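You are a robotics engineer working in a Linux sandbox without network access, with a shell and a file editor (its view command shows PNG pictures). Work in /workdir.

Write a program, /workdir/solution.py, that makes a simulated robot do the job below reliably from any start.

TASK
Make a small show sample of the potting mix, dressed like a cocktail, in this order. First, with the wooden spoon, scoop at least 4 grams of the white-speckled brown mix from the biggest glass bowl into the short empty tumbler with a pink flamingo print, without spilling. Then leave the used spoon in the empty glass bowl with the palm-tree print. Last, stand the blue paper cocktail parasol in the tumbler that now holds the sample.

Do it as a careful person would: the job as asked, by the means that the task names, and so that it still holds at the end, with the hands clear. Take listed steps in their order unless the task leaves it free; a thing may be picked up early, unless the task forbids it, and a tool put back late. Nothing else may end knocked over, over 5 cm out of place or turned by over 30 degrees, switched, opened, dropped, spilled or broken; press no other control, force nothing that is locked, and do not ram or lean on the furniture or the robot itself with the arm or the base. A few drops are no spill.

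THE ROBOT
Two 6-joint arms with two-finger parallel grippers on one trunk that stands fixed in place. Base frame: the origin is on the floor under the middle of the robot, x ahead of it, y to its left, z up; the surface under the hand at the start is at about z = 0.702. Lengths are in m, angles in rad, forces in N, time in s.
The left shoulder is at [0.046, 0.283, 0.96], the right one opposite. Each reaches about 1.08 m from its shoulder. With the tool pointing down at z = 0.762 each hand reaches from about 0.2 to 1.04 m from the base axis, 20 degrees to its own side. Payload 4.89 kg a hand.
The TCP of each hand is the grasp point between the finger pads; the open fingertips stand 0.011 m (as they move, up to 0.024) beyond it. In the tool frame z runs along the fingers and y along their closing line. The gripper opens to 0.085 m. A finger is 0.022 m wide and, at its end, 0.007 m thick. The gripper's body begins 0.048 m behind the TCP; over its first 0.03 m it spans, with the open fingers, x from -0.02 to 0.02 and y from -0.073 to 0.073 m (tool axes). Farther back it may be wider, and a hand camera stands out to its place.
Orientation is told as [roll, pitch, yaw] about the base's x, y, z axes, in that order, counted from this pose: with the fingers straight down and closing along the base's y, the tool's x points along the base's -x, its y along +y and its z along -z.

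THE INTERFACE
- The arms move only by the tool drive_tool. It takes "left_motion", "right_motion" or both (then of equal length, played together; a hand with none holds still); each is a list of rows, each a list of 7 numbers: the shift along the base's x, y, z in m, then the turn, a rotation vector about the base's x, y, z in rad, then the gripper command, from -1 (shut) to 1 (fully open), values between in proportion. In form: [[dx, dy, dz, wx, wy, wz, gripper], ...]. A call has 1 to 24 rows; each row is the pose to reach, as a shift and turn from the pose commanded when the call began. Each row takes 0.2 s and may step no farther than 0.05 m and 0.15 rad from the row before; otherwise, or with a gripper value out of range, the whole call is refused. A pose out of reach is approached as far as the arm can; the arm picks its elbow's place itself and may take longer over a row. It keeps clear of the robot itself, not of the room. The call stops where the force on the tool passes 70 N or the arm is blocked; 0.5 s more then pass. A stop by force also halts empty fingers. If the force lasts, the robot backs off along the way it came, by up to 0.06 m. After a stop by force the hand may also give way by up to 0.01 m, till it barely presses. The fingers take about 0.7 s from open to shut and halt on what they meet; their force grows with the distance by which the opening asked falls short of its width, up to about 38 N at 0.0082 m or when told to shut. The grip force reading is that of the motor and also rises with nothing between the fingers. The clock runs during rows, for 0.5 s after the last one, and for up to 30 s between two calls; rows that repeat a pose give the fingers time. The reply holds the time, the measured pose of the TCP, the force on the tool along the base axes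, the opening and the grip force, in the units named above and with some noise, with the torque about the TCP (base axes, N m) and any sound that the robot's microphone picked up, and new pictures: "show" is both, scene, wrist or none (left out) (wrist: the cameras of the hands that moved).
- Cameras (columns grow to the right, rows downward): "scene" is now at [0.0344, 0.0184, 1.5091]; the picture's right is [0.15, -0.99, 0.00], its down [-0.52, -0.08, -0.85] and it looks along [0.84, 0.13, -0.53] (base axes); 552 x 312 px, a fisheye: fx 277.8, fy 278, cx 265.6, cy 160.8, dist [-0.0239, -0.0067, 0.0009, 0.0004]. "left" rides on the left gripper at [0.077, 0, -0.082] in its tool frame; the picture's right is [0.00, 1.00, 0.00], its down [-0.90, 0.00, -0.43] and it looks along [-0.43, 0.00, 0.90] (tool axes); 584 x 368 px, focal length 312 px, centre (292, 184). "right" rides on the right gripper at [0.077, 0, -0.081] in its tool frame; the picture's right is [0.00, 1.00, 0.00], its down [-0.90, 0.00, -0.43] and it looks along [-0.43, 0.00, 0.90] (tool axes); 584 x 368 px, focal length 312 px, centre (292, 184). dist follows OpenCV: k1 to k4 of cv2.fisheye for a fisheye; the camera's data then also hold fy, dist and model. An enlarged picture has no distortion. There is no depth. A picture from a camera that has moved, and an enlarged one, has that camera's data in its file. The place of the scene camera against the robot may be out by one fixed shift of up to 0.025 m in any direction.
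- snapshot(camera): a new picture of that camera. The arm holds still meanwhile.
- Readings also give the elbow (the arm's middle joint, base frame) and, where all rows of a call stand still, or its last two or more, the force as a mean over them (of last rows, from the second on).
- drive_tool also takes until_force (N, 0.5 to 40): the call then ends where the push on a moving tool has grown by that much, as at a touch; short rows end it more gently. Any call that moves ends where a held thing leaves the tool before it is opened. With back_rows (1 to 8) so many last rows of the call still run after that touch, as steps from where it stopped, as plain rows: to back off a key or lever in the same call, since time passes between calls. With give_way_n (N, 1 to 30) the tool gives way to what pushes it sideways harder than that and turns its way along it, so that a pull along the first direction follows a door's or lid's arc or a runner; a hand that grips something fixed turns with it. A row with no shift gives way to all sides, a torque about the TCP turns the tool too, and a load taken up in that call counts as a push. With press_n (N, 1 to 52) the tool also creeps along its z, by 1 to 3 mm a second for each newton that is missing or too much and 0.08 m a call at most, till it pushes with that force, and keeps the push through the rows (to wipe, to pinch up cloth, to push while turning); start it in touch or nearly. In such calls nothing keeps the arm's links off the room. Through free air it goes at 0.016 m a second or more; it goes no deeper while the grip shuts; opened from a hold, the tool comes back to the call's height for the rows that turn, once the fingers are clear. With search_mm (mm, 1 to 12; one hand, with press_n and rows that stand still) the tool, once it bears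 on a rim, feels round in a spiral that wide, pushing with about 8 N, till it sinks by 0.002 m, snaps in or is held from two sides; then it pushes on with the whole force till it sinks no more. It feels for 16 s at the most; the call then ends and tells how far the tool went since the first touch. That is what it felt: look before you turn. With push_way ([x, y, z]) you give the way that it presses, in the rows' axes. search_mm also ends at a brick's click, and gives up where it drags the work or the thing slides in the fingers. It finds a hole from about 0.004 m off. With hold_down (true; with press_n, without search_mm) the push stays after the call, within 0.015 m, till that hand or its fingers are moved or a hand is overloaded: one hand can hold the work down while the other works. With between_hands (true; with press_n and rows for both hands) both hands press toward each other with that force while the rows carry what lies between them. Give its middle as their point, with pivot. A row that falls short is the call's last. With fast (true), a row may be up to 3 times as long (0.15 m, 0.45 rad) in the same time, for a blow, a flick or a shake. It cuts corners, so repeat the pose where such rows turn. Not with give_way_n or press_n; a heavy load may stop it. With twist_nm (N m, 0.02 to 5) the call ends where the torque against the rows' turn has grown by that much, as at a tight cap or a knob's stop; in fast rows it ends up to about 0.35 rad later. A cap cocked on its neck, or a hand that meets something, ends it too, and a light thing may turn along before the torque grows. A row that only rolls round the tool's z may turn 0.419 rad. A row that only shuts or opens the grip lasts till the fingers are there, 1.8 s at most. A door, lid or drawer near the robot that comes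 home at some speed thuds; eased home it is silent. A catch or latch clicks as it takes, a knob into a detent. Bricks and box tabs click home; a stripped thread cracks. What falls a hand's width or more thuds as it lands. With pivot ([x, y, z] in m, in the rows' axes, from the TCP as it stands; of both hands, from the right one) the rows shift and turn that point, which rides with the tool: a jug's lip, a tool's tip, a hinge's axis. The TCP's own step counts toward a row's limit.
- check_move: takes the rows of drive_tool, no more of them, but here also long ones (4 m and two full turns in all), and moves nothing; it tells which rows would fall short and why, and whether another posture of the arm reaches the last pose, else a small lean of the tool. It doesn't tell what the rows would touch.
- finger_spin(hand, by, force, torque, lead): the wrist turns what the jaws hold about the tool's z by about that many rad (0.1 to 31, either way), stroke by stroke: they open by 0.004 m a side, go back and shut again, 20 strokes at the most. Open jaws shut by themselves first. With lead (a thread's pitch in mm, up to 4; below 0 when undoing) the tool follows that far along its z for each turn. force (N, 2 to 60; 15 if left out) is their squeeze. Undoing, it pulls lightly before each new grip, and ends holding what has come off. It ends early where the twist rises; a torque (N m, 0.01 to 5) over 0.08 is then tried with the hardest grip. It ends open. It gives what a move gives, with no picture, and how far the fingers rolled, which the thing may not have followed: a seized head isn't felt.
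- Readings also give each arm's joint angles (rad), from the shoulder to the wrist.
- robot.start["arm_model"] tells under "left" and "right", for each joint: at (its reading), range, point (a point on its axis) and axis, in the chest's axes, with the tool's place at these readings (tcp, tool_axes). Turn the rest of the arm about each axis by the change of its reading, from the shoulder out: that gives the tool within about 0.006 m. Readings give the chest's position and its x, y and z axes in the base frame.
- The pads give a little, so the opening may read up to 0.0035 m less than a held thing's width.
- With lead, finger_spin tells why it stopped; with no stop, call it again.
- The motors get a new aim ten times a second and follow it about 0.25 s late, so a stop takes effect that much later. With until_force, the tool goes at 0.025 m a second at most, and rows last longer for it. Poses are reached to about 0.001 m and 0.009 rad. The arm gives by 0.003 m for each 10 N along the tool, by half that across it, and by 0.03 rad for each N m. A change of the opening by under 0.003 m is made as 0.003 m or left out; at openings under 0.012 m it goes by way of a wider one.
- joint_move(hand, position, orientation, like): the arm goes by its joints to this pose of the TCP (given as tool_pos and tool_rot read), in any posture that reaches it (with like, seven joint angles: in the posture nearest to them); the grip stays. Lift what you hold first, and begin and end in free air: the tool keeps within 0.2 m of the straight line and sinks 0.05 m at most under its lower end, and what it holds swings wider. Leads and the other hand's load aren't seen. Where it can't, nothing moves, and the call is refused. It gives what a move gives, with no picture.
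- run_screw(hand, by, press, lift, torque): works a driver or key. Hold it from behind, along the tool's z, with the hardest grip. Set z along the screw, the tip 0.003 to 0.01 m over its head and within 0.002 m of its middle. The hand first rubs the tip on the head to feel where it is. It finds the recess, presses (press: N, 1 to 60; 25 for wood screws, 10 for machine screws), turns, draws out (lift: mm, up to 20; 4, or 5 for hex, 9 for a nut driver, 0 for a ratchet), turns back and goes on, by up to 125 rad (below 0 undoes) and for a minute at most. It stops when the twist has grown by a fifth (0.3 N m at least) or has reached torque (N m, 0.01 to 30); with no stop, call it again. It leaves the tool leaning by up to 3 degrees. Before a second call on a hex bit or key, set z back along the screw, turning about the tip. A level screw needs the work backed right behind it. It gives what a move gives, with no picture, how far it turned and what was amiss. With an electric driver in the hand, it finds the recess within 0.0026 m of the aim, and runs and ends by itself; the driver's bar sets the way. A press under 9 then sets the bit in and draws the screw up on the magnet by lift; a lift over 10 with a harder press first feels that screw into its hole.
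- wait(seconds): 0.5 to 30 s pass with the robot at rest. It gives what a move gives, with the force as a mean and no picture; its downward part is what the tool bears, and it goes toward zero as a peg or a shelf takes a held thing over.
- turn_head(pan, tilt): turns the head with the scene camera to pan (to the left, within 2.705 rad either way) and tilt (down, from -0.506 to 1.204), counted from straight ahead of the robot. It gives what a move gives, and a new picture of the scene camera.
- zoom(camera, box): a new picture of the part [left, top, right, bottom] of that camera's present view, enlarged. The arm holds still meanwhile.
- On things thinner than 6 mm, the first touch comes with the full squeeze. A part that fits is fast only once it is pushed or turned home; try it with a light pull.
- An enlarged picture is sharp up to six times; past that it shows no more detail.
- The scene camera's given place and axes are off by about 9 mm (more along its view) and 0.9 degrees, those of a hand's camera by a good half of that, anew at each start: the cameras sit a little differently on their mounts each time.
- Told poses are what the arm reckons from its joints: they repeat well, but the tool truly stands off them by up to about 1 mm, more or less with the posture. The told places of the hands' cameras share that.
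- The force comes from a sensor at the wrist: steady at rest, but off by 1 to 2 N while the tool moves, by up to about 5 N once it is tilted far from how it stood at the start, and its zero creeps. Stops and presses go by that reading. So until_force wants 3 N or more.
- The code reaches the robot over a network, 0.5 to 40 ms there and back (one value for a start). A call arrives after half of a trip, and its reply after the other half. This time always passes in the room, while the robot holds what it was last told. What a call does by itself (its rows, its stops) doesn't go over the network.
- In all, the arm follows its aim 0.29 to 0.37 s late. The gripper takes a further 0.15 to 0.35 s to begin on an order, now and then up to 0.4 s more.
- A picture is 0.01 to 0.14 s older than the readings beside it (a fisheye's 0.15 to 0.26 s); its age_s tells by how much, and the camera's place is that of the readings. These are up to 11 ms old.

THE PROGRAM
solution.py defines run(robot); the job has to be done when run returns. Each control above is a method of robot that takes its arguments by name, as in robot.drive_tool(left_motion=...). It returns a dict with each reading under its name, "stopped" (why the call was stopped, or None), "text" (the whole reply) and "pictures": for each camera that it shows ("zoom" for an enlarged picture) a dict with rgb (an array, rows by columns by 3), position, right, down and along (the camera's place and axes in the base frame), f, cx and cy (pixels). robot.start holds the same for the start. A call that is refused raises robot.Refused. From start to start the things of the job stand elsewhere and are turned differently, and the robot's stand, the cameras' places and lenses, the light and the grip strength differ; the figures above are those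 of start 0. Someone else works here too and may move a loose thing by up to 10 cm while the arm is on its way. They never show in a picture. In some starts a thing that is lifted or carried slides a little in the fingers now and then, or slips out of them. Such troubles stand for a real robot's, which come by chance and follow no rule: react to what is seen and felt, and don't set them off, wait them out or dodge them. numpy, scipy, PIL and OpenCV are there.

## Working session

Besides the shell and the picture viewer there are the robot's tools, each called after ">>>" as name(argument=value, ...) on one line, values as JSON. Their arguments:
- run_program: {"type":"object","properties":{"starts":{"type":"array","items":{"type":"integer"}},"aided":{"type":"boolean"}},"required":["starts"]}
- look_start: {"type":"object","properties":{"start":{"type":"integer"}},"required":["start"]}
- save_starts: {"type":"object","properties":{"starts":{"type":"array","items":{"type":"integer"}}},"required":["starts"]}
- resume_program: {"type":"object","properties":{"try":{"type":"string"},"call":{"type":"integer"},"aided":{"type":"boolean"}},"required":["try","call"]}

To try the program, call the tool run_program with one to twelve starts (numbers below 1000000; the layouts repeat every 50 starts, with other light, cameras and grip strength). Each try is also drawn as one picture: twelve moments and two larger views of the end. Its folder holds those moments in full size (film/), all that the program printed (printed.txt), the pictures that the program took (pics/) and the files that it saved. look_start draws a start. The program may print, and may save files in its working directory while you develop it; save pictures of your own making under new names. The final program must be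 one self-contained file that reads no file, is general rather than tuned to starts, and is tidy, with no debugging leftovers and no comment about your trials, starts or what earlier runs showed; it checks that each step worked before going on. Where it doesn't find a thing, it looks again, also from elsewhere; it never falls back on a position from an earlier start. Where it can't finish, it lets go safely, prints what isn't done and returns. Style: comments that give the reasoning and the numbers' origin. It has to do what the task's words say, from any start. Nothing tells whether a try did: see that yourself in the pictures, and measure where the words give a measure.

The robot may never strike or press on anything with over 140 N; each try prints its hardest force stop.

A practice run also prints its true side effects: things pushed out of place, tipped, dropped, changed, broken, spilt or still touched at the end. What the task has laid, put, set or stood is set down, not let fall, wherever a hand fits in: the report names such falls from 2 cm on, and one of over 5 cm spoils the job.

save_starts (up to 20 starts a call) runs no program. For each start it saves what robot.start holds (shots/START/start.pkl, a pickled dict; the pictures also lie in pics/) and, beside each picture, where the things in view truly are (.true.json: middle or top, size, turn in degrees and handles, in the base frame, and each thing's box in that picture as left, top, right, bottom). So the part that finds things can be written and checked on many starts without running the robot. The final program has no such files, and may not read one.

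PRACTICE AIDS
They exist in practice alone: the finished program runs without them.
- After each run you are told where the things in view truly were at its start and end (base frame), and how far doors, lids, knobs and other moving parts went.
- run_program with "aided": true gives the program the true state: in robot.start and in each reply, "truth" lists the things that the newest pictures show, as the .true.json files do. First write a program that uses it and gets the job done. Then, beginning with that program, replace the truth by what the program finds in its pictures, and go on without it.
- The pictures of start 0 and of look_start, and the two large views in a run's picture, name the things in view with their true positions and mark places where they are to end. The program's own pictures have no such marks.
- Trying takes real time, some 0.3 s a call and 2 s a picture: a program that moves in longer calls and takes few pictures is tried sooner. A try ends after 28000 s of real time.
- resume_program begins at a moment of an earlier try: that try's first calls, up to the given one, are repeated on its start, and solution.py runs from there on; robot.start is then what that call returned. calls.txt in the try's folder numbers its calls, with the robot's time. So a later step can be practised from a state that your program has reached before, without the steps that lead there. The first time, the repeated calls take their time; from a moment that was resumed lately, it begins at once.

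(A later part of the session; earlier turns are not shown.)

```bash
cd /workdir && ls -la && cat base.py && cat ex4.py
```

```text
total 88
drwxr-xr-x  7 agent agent 4096 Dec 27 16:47 .
drwxr-xr-x 22 root  root  4096 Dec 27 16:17 ..
-rw-r--r--  1 agent agent 3672 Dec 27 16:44 base.py
-rw-r--r--  1 agent agent 1418 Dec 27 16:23 ex1.py
-rw-r--r--  1 agent agent 1400 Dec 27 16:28 ex2.py
-rw-r--r--  1 agent agent  875 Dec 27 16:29 ex3.py
-rw-r--r--  1 agent agent 6591 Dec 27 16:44 ex4.py
-rw-r--r--  1 agent agent 2449 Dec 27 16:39 ex5.py
-rw-r--r--  1 agent agent  172 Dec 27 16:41 ex6.py
-rw-r--r--  1 agent agent  709 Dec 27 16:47 ex7.py
-rw-r--r--  1 agent agent 1900 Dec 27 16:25 kin.py
-rw-r--r--  1 agent agent  781 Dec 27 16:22 mont.py
drwxr-xr-x  2 agent agent 4096 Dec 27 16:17 pics
drwxr-xr-x 17 agent agent 4096 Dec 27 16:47 runs
drwxr-xr-x 22 agent agent 4096 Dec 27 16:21 shots
-rw-r--r--  1 agent agent 4381 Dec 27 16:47 solution.py
drwxr-xr-x  3 agent agent 4096 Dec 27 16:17 start0
-rw-r--r--  1 agent agent  695 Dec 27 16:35 t.py
-rw-r--r--  1 agent agent  542 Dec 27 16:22 tab.py
drwxr-xr-x  2 agent agent 4096 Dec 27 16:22 view
import numpy as np, cv2, pickle
from scipy.spatial.transform import Rotation as Rot, Slerp
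from scipy.interpolate import PchipInterpolator
R0=np.diag([-1.,1.,-1.])
D=np.radians
def rpy2R(r): return Rot.from_euler('xyz',r).as_matrix()@R0
def R2rpy(R): return Rot.from_matrix(R@R0.T).as_euler('xyz')
def unit(v): v=np.array(v,float); return v/np.linalg.norm(v)
def Rz(a): return Rot.from_euler('z',a).as_matrix()
def Ry(a): return Rot.from_euler('y',a).as_matrix()
def Rx(a): return Rot.from_euler('x',a).as_matrix()
CAM_P=np.array([0.077,0,-0.082]); CAM_A=np.array([-0.432,0,0.902])
def gcmd(w): return float(np.clip(w/0.085*2-1,-1,1))
class Bot:
    def __init__(s,robot):
        s.r=robot; s.last=robot.start
        s.g={h:(1. if s.last[h+'_opening']>0.08 else -1. if s.last[h+'_finger_force']>10 else gcmd(s.last[h+'_opening'])) for h in ('left','right')}
        s.cmd={h:s.pose(h) for h in ('left','right')}
    def pose(s,h): return np.array(s.last[h+'_tool_pos']),rpy2R(s.last[h+'_tool_rot'])
    def play(s,h,poses,g=None,verbose=False,**kw):
        if g is not None: s.g[h]=g
        for i in range(0,len(poses),24):
            p0,Ra=s.cmd[h]
            rows=[[*map(float,p-p0),*map(float,Rot.from_matrix(R@Ra.T).as_rotvec()),s.g[h]] for p,R in poses[i:i+24]]
            s.last=s.r.drive_tool(**{h+'_motion':rows},**kw)
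            s.cmd[h]=poses[i:i+24][-1]
            if s.last['stopped'] or 'out of reach' in s.last['text']:
                print('STOP',s.last['stopped'],[l for l in s.last['text'].split('\n') if 'reach' in l]); s.cmd[h]=s.pose(h); break
        if verbose: s.rep(h)
        return s.last
    def rep(s,h,tag=''):
        L=s.last; print(tag,'t',L['time_s'],L[h+'_tool_pos'],L[h+'_tool_rot'],'F',L[h+'_contact_force'],'T',L[h+'_ft_torque'],'o',L[h+'_opening'],L[h+'_finger_force'],'err',np.round(s.pose(h)[0]-s.cmd[h][0],4))
    def go(s,h,p,R=None,g=None,step=0.045,rstep=0.14,ease=False,hold=0,**kw):
        p=np.array(p,float); p0,Ra=s.cmd[h]
        if R is None: R=Ra
        d=p-p0; w=Rot.from_matrix(R@Ra.T).as_rotvec()
        n=max(1,int(np.ceil((1.57 if ease else 1)*max(np.linalg.norm(d)/step,np.linalg.norm(w)/rstep))))
        u=np.arange(1,n+1)/n
        if ease: u=(1-np.cos(np.pi*u))/2
        u=np.r_[u,np.ones(hold)]
        return s.play(h,[(p0+d*k,Rot.from_rotvec(w*k).as_matrix()@Ra) for k in u],g,**kw)
    def grip(s,h,g,n=4): return s.play(h,[s.cmd[h]]*n,g)
    def keep(s,name,pic):
        pickle.dump(pic,open(name+'.pkl','wb')); cv2.imwrite(name+'.png',pic['rgb'][:,:,::-1])
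    def snap(s,cam,name):
        r=s.r.snapshot(camera=cam); pic=r['pictures'][cam]; pic['truth']=r.get('truth'); pic['state']={k:v for k,v in r.items() if k not in('pictures','truth')}; pic['last']={k:v for k,v in s.last.items() if k not in('pictures','truth')}; s.keep(name,pic); s.truth=r.get('truth'); return pic
    def zoom(s,cam,box,name):
        r=s.r.zoom(camera=cam,box=[int(b) for b in box]); pic=r['pictures']['zoom']; pic['truth']=r.get('truth'); pic['last']={k:v for k,v in s.last.items() if k not in('pictures','truth')}; s.keep(name,pic); s.truth=r.get('truth'); return pic
    def look(s,h,target,dist,rpy):
        R=rpy2R(rpy); p=np.array(target)-R@(CAM_P+CAM_A*dist)
        return s.go(h,p,R)
def proj(pic,P):
    d=np.array(P)-pic['position']; z=d@pic['along']; x=d@pic['right']/z; y=d@pic['down']/z
    if pic.get('model')=='fisheye':
        r=np.hypot(x,y)+1e-9; t=np.arctan(r); k=pic['dist']; s=t*(1+k[0]*t**2+k[1]*t**4+k[2]*t**6+k[3]*t**8)/r; x,y=x*s,y*s
    return np.stack([pic['cx']+pic['f']*x,pic['cy']+pic.get('fy',pic['f'])*y],-1)
def truth(tr,name):
    return [t for t in tr if t['name']==name]
L=0.222; A=D(28); PAD=0.0235
def tool(tip,h,th,roll=0):
    S=Rz(h)@Ry(th)@Rx(roll); R=S@Ry(-A)@R0
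    return np.array(tip)-S[:,0]*L-R[:,2]*PAD,R
def spath(b,W,n,**kw):
    W=np.array(W,float); t=np.linspace(0,1,len(W))
    while True:
        u=np.arange(0,n+1)/n; u=(1-np.cos(np.pi*u))/2
        P=[tool(q[:3],*D(q[3:])) for q in PchipInterpolator(t,W)(u)]
        if all(np.linalg.norm(a[0]-c[0])<0.048 and Rot.from_matrix(a[1]@c[1].T).magnitude()<0.14 for a,c in zip(P,P[1:])): break
        n+=2
    return b.play('right',P[1:],**kw)
def near(tr,name,p): return np.array(min(truth(tr,name),key=lambda t:np.linalg.norm(np.array(t['centre'][:2])-p))['centre'])
def pr(b,tag,*names):
    print(tag,b.last['time_s'],[(t['name'][:9],t['centre'],t['yaw'],t['tilt']) for n in names for t in truth(b.truth,n)])
def run(robot):
    b=Bot(robot)
    b.go('left',[0.45,0.42,1.1],R0)
    r=robot.turn_head(pan=0,tilt=0.85); tr=r['truth']; b.keep('head',r['pictures']['scene'])
    sp=truth(tr,'wooden spoon')[0]; h=D(sp['yaw']); u=np.array([np.cos(h),np.sin(h),0])
    def cam(h,c,rpy):
        R=rpy2R(rpy); b.go(h,np.array(c)-R@CAM_P,R)
    def inhand(tag):
        t=truth(b.truth,'wooden spoon')
        if t:
            p,R=b.pose('right'); S=R@R0@Ry(A); print(' INHAND',tag,b.last['time_s'],np.round(S.T@(np.array(t[0]['centre'])-p-R[:,2]*PAD)*1000,1),np.round(S.T@(np.array(t[0]['handles'][0])-p-R[:,2]*PAD)*1000,1),t[0]['tilt'],b.last['right_opening'])
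    cam('right',[0.38,-0.12,1.22],[0,0.25,0]); b.snap('right','v1'); b.zoom('right',[100,200,484,368],'v1z')
    cam('right',[0.62,-0.10,1.22],[0,-0.05,0]); b.snap('right','v2'); tr=tr+b.truth
    B=near(tr,'big palm-print bowl',[0,0])*[1,1,0]; T=near(tr,'flamingo tumbler',[0,0])*[1,1,0]; M=near(tr,'medium palm-print bowl',[0,0])*[1,1,0]; P=near(tr,'paper cocktail parasol',[0,0])
    cam('right',B+[-0.16,0,1.06],[0,0,0]); b.snap('right','cB')
    cam('right',M+[-0.07,0,1.08],[0,0.15,0]); b.snap('right','cM')
    cam('right',T+[-0.02,0,1.03],[0,0.25,0]); b.snap('right','cT')
    cam('right',[sp['centre'][0]-0.03,sp['centre'][1],1.03],[0,0.25,0]); b.snap('right','cS')
    for k in range(3):
        sp=truth(b.truth,'wooden spoon')[0]; h=D(sp['yaw']); u=np.array([np.cos(h),np.sin(h),0])
        tip=np.array([*sp['centre'][:2],0.708])+u*0.1495
        p,R=tool(tip,h,0)
        b.go('right',p+[0,0,0.15],R,g=gcmd(0.028)); b.snap('right','above'); pr(b,'above','wooden spoon','medium palm-print bowl')
        b.go('right',p+[0,0,0.016],step=0.02); b.snap('right','low'); pr(b,'low','wooden spoon','medium palm-print bowl')
        if np.linalg.norm(np.subtract(truth(b.truth,'wooden spoon')[0]['centre'],sp['centre']))<0.003: break
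        print('MOVED spoon'); b.go('right',p+[0,0,0.15])
    b.go('right',p+[0,0,-0.01],until_force=4,step=0.002); b.rep('right','touch'); print(p)
    b.go('right',b.pose('right')[0]+[0,0,0.001])
    b.grip('right',-1); b.rep('right','gripped'); b.snap('right','gripped'); inhand('grip')
    b.go('right',b.cmd['right'][0]+[0,0,0.17],step=0.02); b.snap('right','lifted'); inhand('lift')
    hd=np.degrees(np.arctan2(B[1]+0.42,B[0]-0.06))-5; u=np.array([np.cos(D(hd)),np.sin(D(hd)),0])
    w=lambda r,z,th,ro=0:[*(B+u*r+[0,0,z]),hd,th,ro]
    b.go('right',*tool(B-u*0.15+[0,0,0.89],D(hd),0))
    b.go('right',*tool(B-u*0.04+[0,0,0.80],D(hd),D(38)))
    spath(b,[w(-0.04,0.80,38),w(-0.04,0.775,39),w(0,0.745,36),w(0.033,0.741,29),w(0.056,0.751,22),w(0.066,0.772,17),w(0.06,0.80,9),w(0.05,0.825,0)],48)
    b.snap('right','loaded'); pr(b,'loaded','big palm-print bowl'); inhand('loaded')
    spath(b,[w(0.05,0.825,0),w(0.05,0.825,0,15),w(0.05,0.825,0,-15),w(0.05,0.825,0)],24)
    b.snap('right','shed'); inhand('shed')
    tumb=lambda r,z,th:[*(T+[0,r,0.787+z]),90,th,0]
    R=rpy2R([0,-0.25,-1.57]); b.go('left',T+[0,0,0.79]-R@(CAM_P+CAM_A*0.33),R); b.rep('left')
    spath(b,[w(0.05,0.825,0),w(0.03,0.85,-2)],6)
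    spath(b,[w(0.03,0.85,-2),tumb(0.028,0.05,-2)],24)
    spath(b,[tumb(0.028,0.05,-2),tumb(0.028,0.011,0)],8)
    b.snap('right','own0'); b.snap('left','p0w'); b.zoom('left',[212,124,372,244],'p0'); pr(b,'p0','flamingo tumbler'); inhand('p0')
    W=[tumb(0.028,0.011,0),tumb(0.022,-0.004,20),tumb(0.017,-0.012,30),tumb(0.014,-0.02,40),tumb(0.012,-0.026,50),tumb(0.012,-0.03,58)]
    spath(b,W,48)
    spath(b,[W[-1],tumb(0.0,0.04,55)],8); b.zoom('left',[212,124,372,244],'p6'); b.snap('right','own6'); inhand('poured')
    hd=25; u=np.array([np.cos(D(hd)),np.sin(D(hd)),0]); m=lambda r,z,th:[*(M+u*r+[0,0,z]),hd,th,0]
    spath(b,[tumb(0.0,0.04,55),tumb(0,0.07,28)],8)
    spath(b,[tumb(0,0.07,28),m(0.02,0.85,28)],16)
    R=rpy2R([0,-0.5,-1.2]); b.go('left',M+[-0.02,0,0.76]-R@(CAM_P+CAM_A*0.40),R); b.rep('left')
    spath(b,[m(0.02,0.85,28),m(0.045,0.735,27)],12);
    spath(b,[m(0.045,0.735,27),m(0.05,0.726,26)],4);b.zoom('left',[152,94,432,274],'m1'); pr(b,'m1','wooden spoon','medium palm-print bowl'); b.rep('right')
    b.grip('right',gcmd(0.035)); p,R=b.cmd['right']; b.go('right',p-R[:,2]*0.05+[0,0,0.05]);b.zoom('left',[152,94,432,274],'m2'); pr(b,'m2','wooden spoon','medium palm-print bowl')
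    b.go('right',[0.45,-0.4,1.1],R0); b.snap('right','after')
    R=rpy2R([0,0.3,0]); b.go('left',T+[0,0,0.73]-R@(CAM_P+CAM_A*0.25),R); b.snap('left','cnt'); b.zoom('left',[212,124,372,244],'cntz')
    cam('left',[0.66,0.17,1.2],[0,-0.1,0]); b.snap('left','v3')
    ax=unit([-0.465,-0.04,0.884]); K=P+ax*0.05; R=rpy2R([0,-D(28),0])
    b.go('left',K-R[:,2]*0.12,R,g=gcmd(0.02)); b.snap('left','k0'); pr(b,'k0','paper cocktail parasol')
    b.go('left',K-R[:,2]*(0.024+0.004),step=0.02); b.snap('left','k1'); b.zoom('left',[232,184,352,284],'k1z')
    b.go('left',K-R[:,2]*(0.024-0.0055),step=0.003); b.zoom('left',[232,184,352,284],'k2z'); b.rep('left')
    b.grip('left',-1); b.rep('left'); b.zoom('left',[232,184,352,284],'k3z'); pr(b,'k3','paper cocktail parasol')
    b.go('left',b.cmd['left'][0]-R[:,2]*0.12,step=0.01); b.snap('left','k4'); pr(b,'k4','paper cocktail parasol'); b.rep('left')
    b.go('left',T+[0,0,0.97],R0); b.snap('left','k5'); pr(b,'k5','paper cocktail parasol','flamingo tumbler'); b.rep('left')
    R=rpy2R([0,-0.75,1.57]); b.go('right',T+[0,0,0.78]-R@(CAM_P+CAM_A*0.33),R)
    b.go('left',T+[0,0,0.87]); b.rep('left')
    b.go('left',T+[0,0,0.712+0.1+0.0185],until_force=3,step=0.003); b.rep('left'); b.zoom('right',[192,104,392,264],'k8'); pr(b,'k8','paper cocktail parasol','flamingo tumbler')
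    b.grip('left',gcmd(0.03)); b.go('left',T+[0,0,1.0]); b.zoom('right',[192,104,392,264],'k9'); pr(b,'k9','paper cocktail parasol','flamingo tumbler')
```

View /workdir/start0/pics/000_scene.png

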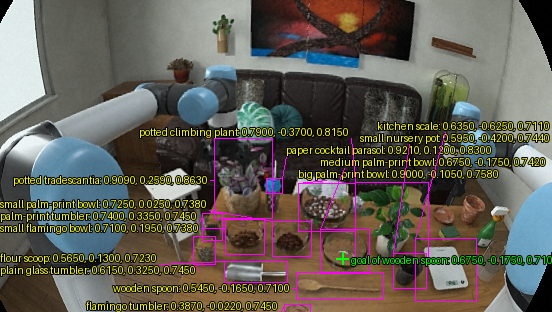

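```bash
cd /workdir && cat mont.py kin.py && ls runs runs/012_start2 && cd runs/012_start2 && python3 ../../mont.py ../../view/a.png 3 1 v1.png v2.png cB.png cM.png cT.png cS.png above.png low.png gripped.png lifted.png loaded.png own0.png
```

```text
import sys,cv2,numpy as np
def mont(ims,cols,out,scale=1,labels=None):
    h=max(i.shape[0] for i in ims); w=max(i.shape[1] for i in ims)
    rows=(len(ims)+cols-1)//cols
    M=np.zeros((rows*h,cols*w,3),np.uint8)
    for k,i in enumerate(ims):
        i=i.copy()
        if labels: cv2.putText(i,str(labels[k]),(4,14),0,0.45,(0,255,255),1)
        M[k//cols*h:k//cols*h+i.shape[0],k%cols*w:k%cols*w+i.shape[1]]=i
    if scale!=1: M=cv2.resize(M,None,fx=scale,fy=scale,interpolation=cv2.INTER_CUBIC if scale>1 else cv2.INTER_AREA)
    cv2.imwrite(out,M)
if __name__=='__main__':
    out,cols,scale=sys.argv[1],int(sys.argv[2]),float(sys.argv[3])
    fs=sys.argv[4:]
    mont([cv2.imread(f) for f in fs],cols,out,scale,['/'.join(f.split('/')[-3:]).replace('/pics','') for f in fs])
import numpy as np,pickle
from scipy.spatial.transform import Rotation as Rot
from base import *
M=pickle.load(open('shots/0/start.pkl','rb'))['arm_model']
CH=np.array([0,0,0.96]); J=[0,1,3,4,5,6]
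def fk(h,q):
    m=M[h]; R=np.eye(3); t=np.zeros(3); pts=[];ax=[]
    for k,j in enumerate(J):
        a=unit(m['axis'][j]); p=np.array(m['point'][j])
        pts.append(R@p+t+CH); ax.append(R@a)
        Rj=Rot.from_rotvec(a*(q[k]-m['at'][j])).as_matrix()
        t=t+R@(p-Rj@p); R=R@Rj
    return R@np.array(m['tcp'])+t+CH, R@np.array(m['tool_axes']).T, np.array(pts),np.array(ax)
def ik(h,p,R,q=None):
    m=M[h]; lo,hi=np.array(m['range'])[J].T
    q=np.array(m['at'])[J] if q is None else q.copy()
    for it in range(100):
        p0,Ra,pts,ax=fk(h,q)
        e=np.r_[p-p0,0.3*Rot.from_matrix(R@Ra.T).as_rotvec()]
        if np.linalg.norm(e)<1e-4: break
        Jm=np.vstack([np.cross(ax,p0-pts).T,0.3*ax.T])
        dq=Jm.T@np.linalg.solve(Jm@Jm.T+1e-4*np.eye(6),e)
        q=np.clip(q+dq*min(1,0.25/np.abs(dq).max()),lo,hi)
    return q,np.linalg.norm(e)
def Rz(a): return Rot.from_euler('z',a).as_matrix()
def Ry(a): return Rot.from_euler('y',a).as_matrix()
def Rx(a): return Rot.from_euler('x',a).as_matrix()
def tool(tip,h,th,L,a):
    S=Rz(h)@Ry(th); R=S@Ry(-a)@R0
    return np.array(tip)-S[:,0]*L-R[:,2]*0.015,R
if __name__=='__main__':
    d=np.radians
    for B in [(0.95,-0.006),(0.95,-0.106),(0.85,-0.106)]:
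      for L,a in [(0.16,30),(0.2,20),(0.2,30),(0.24,15),(0.24,20),(0.24,30)]:
        for h in [0,15,30]:
            u=np.array([np.cos(d(h)),np.sin(d(h)),0]); out=[]
            for r,z,th in [(-0.04,0.84,45),(-0.04,0.77,45),(-0.0,0.74,38),(0.05,0.74,27),(0.08,0.77,18),(0.08,0.84,0)]:
                p,R=tool(np.array([*B,z])+u*r,d(h),d(th),L,d(a)); q,e=ik('right',p,R)
                out.append('%.2f'%q[2] if e<1e-3 else 'X%.0f'%(e*1000))
            print(B,L,a,h,out)
runs:
002_start1
003_start0
004_start0
005_start3
006_start3
007_start0
008_start1
009_start1
010_start1
011_start1
012_start2
012_start6
012_start7
012_start8
013_start8

runs/012_start2:
above.pkl
above.png
after.pkl
after.png
cB.pkl
cB.png
cM.pkl
cM.png
cS.pkl
cS.png
cT.pkl
cT.png
calls.txt
cnt.pkl
cnt.png
cntz.pkl
cntz.png
film
film.png
gripped.pkl
gripped.png
head.pkl
head.png
k0.pkl
k0.png
k1.pkl
k1.png
k1z.pkl
k1z.png
k2z.pkl
k2z.png
k3z.pkl
k3z.png
k4.pkl
k4.png
k5.pkl
k5.png
k8.pkl
k8.png
k9.pkl
k9.png
lifted.pkl
lifted.png
loaded.pkl
loaded.png
low.pkl
low.png
m1.pkl
m1.png
m2.pkl
m2.png
own0.pkl
own0.png
own6.pkl
own6.png
p0.pkl
p0.png
p0w.pkl
p0w.png
p6.pkl
p6.png
pics
printed.txt
shed.pkl
shed.png
solution.py
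v1.pkl
v1.png
v1z.pkl
v1z.png
v2.pkl
v2.png
v3.pkl
v3.png
```

View /workdir/view/a.png

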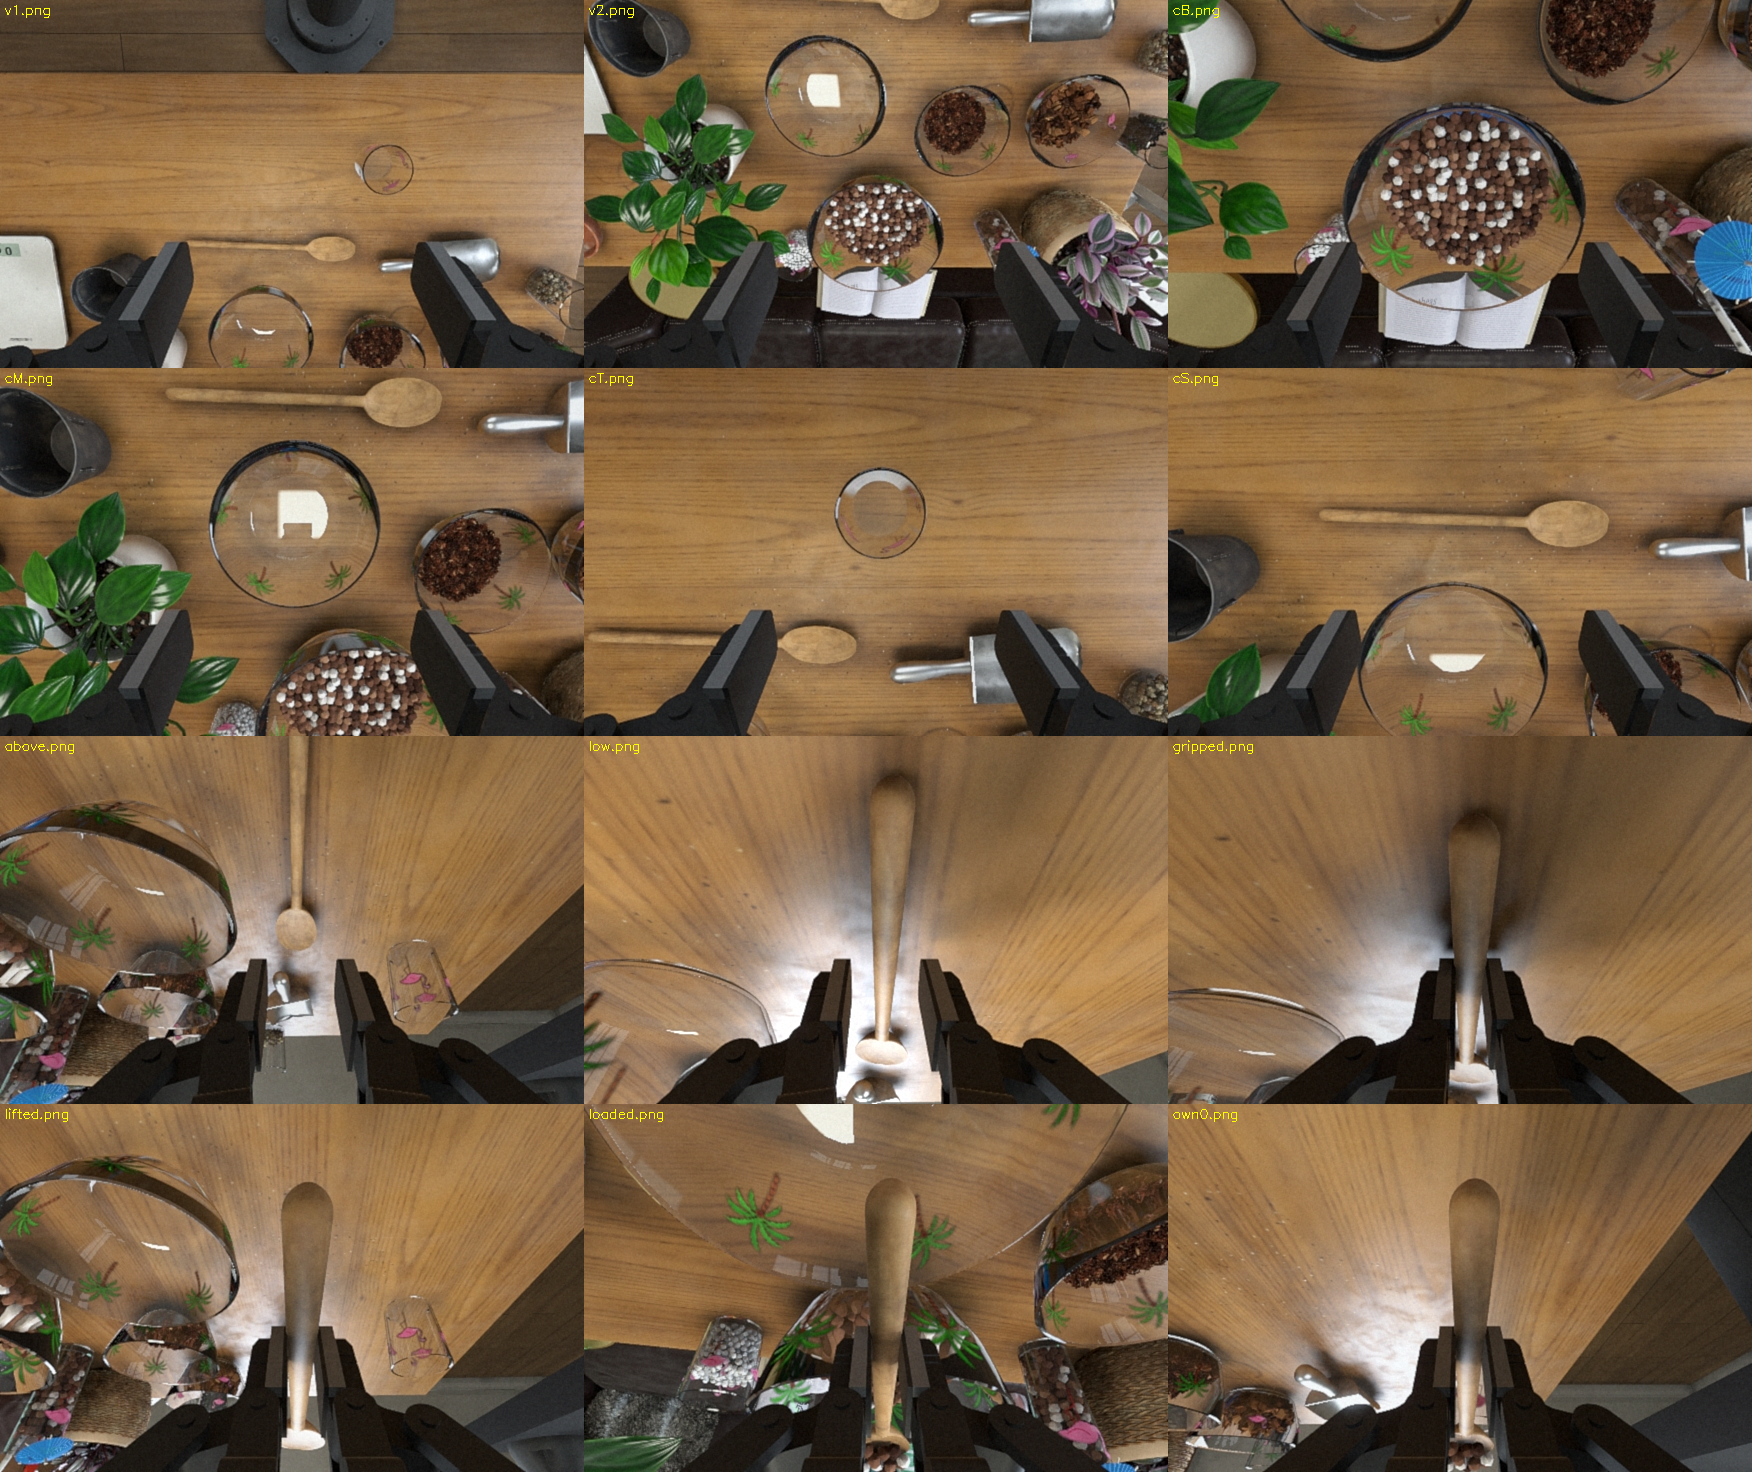

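```bash
cd /workdir/runs/012_start2 && python3 ../../mont.py ../../view/a.png 3 1 p0w.png p0.png p6.png m1.png m2.png cntz.png v3.png k0.png k1.png k3z.png k5.png k9.png; cat printed.txt | head -60
```

```text
above 17.4 [('wooden sp', [0.595, -0.165, 0.71], 88.0, 0), ('medium pa', [0.725, -0.175, 0.742], -85.0, 0)]
low 19.5 [('wooden sp', [0.595, -0.165, 0.71], 88.0, 0), ('medium pa', [0.725, -0.175, 0.742], -85.0, 0)]
STOP stopped in row 12 (right hand): the force on the tool changed by as much as was asked; the commanded pose now lies on the row's line, as far along as the tool got []
touch t 22.4 [0.592, -0.2483, 0.7275] [0.0, -0.485, 1.532] F [-0.3, 0.2, -0.4] T [0.01, -0.08, -0.06] o 0.0281 0.1 err [0. 0. 0.]
[ 0.59208475 -0.2484817   0.72874927]
gripped t 25.2 [0.5918, -0.2485, 0.7286] [0.0, -0.485, 1.531] F [-0.2, -0.1, -0.7] T [0.0, -0.09, -0.08] o 0.0125 45.0 err [-0.0002 -0.0002  0.0001]
 INHAND grip 25.2 [72.6  0.1  2.5] [12.6 -0.3  0.2] 2 0.0125
 INHAND lift 27.7 [72.6  0.3  2. ] [12.6  0.   0.8] 2 0.0125
loaded 43.1 [('big palm-', [0.95, -0.106, 0.758], -90.0, 0)]
 INHAND loaded 43.1 [72.6  0.2  4.2] [13.7  0.1  1.2] 4 0.0121
 INHAND shed 49.7 [72.6  0.1  4. ] [13.6 -0.   1.5] 5 0.0121
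 t 52.8 [0.4483, 0.1264, 0.9826] [0.0, -0.252, -1.567] F [0.7, -0.4, 0.0] T [0.05, 0.1, -0.03] o 0.085 0.0 err [ 0.0004 -0.0005 -0.0001]
p0 62.5 [('flamingo ', [0.448, 0.01, 0.745], -57.0, 0)]
 INHAND p0 62.5 [72.2 -0.2  3.6] [13.2  0.1  0.8] 5 0.0121
 INHAND poured 75.8 [72.4  0.6  2.9] [12.4 -0.   1. ] 54 0.0121
 t 84.0 [0.6261, 0.0281, 0.9582] [-0.005, -0.497, -1.202] F [0.6, -0.5, -0.4] T [0.0, 0.05, -0.01] o 0.085 0.0 err [-0.      0.0002 -0.0005]
m1 88.5 [('wooden sp', [0.65, -0.21, 0.795], 25.0, 25), ('medium pa', [0.725, -0.175, 0.742], -85.0, 0)]
 t 88.5 [0.5892, -0.2386, 0.8468] [0.0, -0.039, 0.436] F [-0.2, -0.1, 0.0] T [0.02, 0.01, 0.0] o 0.0121 45.0 err [ 0.0005 -0.0001 -0.    ]
m2 91.8 [('wooden sp', [0.654, -0.209, 0.789], 26.0, 34), ('medium pa', [0.725, -0.175, 0.742], -85.0, 0)]
k0 101.3 [('paper coc', [0.971, 0.119, 0.83], -85.0, 28)]
 t 104.6 [0.9395, 0.1173, 0.8907] [0.0, -0.49, -0.002] F [-0.6, 0.6, 0.6] T [-0.1, -0.03, 0.0] o 0.0203 0.2 err [0.0004 0.0003 0.0001]
 t 106.7 [0.9394, 0.1174, 0.891] [0.001, -0.492, -0.002] F [-0.6, 0.9, 1.2] T [-0.06, -0.01, 0.01] o 0.0031 39.8 err [0.0003 0.0004 0.0004]
k3 106.7 [('paper coc', [0.972, 0.119, 0.831], -86.0, 29)]
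k4 110.0 [('paper coc', [0.915, 0.117, 0.936], -86.0, 29)]
 t 110.0 [0.8825, 0.1166, 0.9957] [0.0, -0.49, -0.002] F [-0.8, 0.6, 0.3] T [-0.06, -0.08, -0.01] o 0.0031 39.3 err [-0.0002 -0.0004 -0.0008]
k5 112.7 [('paper coc', [0.449, 0.01, 0.902], -86.0, 1), ('flamingo ', [0.448, 0.01, 0.745], -57.0, 0)]
 t 112.7 [0.448, 0.0101, 0.9702] [-0.004, -0.001, -0.002] F [0.6, 0.4, 0.2] T [-0.04, 0.11, 0.0] o 0.0031 40.1 err [0.     0.0001 0.0002]
 t 117.3 [0.4484, 0.0098, 0.8699] [-0.004, -0.001, -0.002] F [0.3, 0.5, 0.6] T [-0.06, 0.04, 0.02] o 0.0031 40.3 err [ 0.0004 -0.0002 -0.0001]
 t 120.8 [0.4483, 0.0099, 0.8303] [-0.004, -0.001, -0.002] F [-0.2, -0.2, 0.2] T [0.02, -0.04, 0.03] o 0.0031 40.0 err [ 0.0003 -0.0001 -0.0002]
k8 120.8 [('paper coc', [0.449, 0.01, 0.762], -86.0, 1), ('flamingo ', [0.448, 0.01, 0.745], -57.0, 0)]
k9 124.4 [('paper coc', [0.434, 0.01, 0.756], -85.0, 28), ('flamingo ', [0.448, 0.01, 0.745], -57.0, 0)]
```

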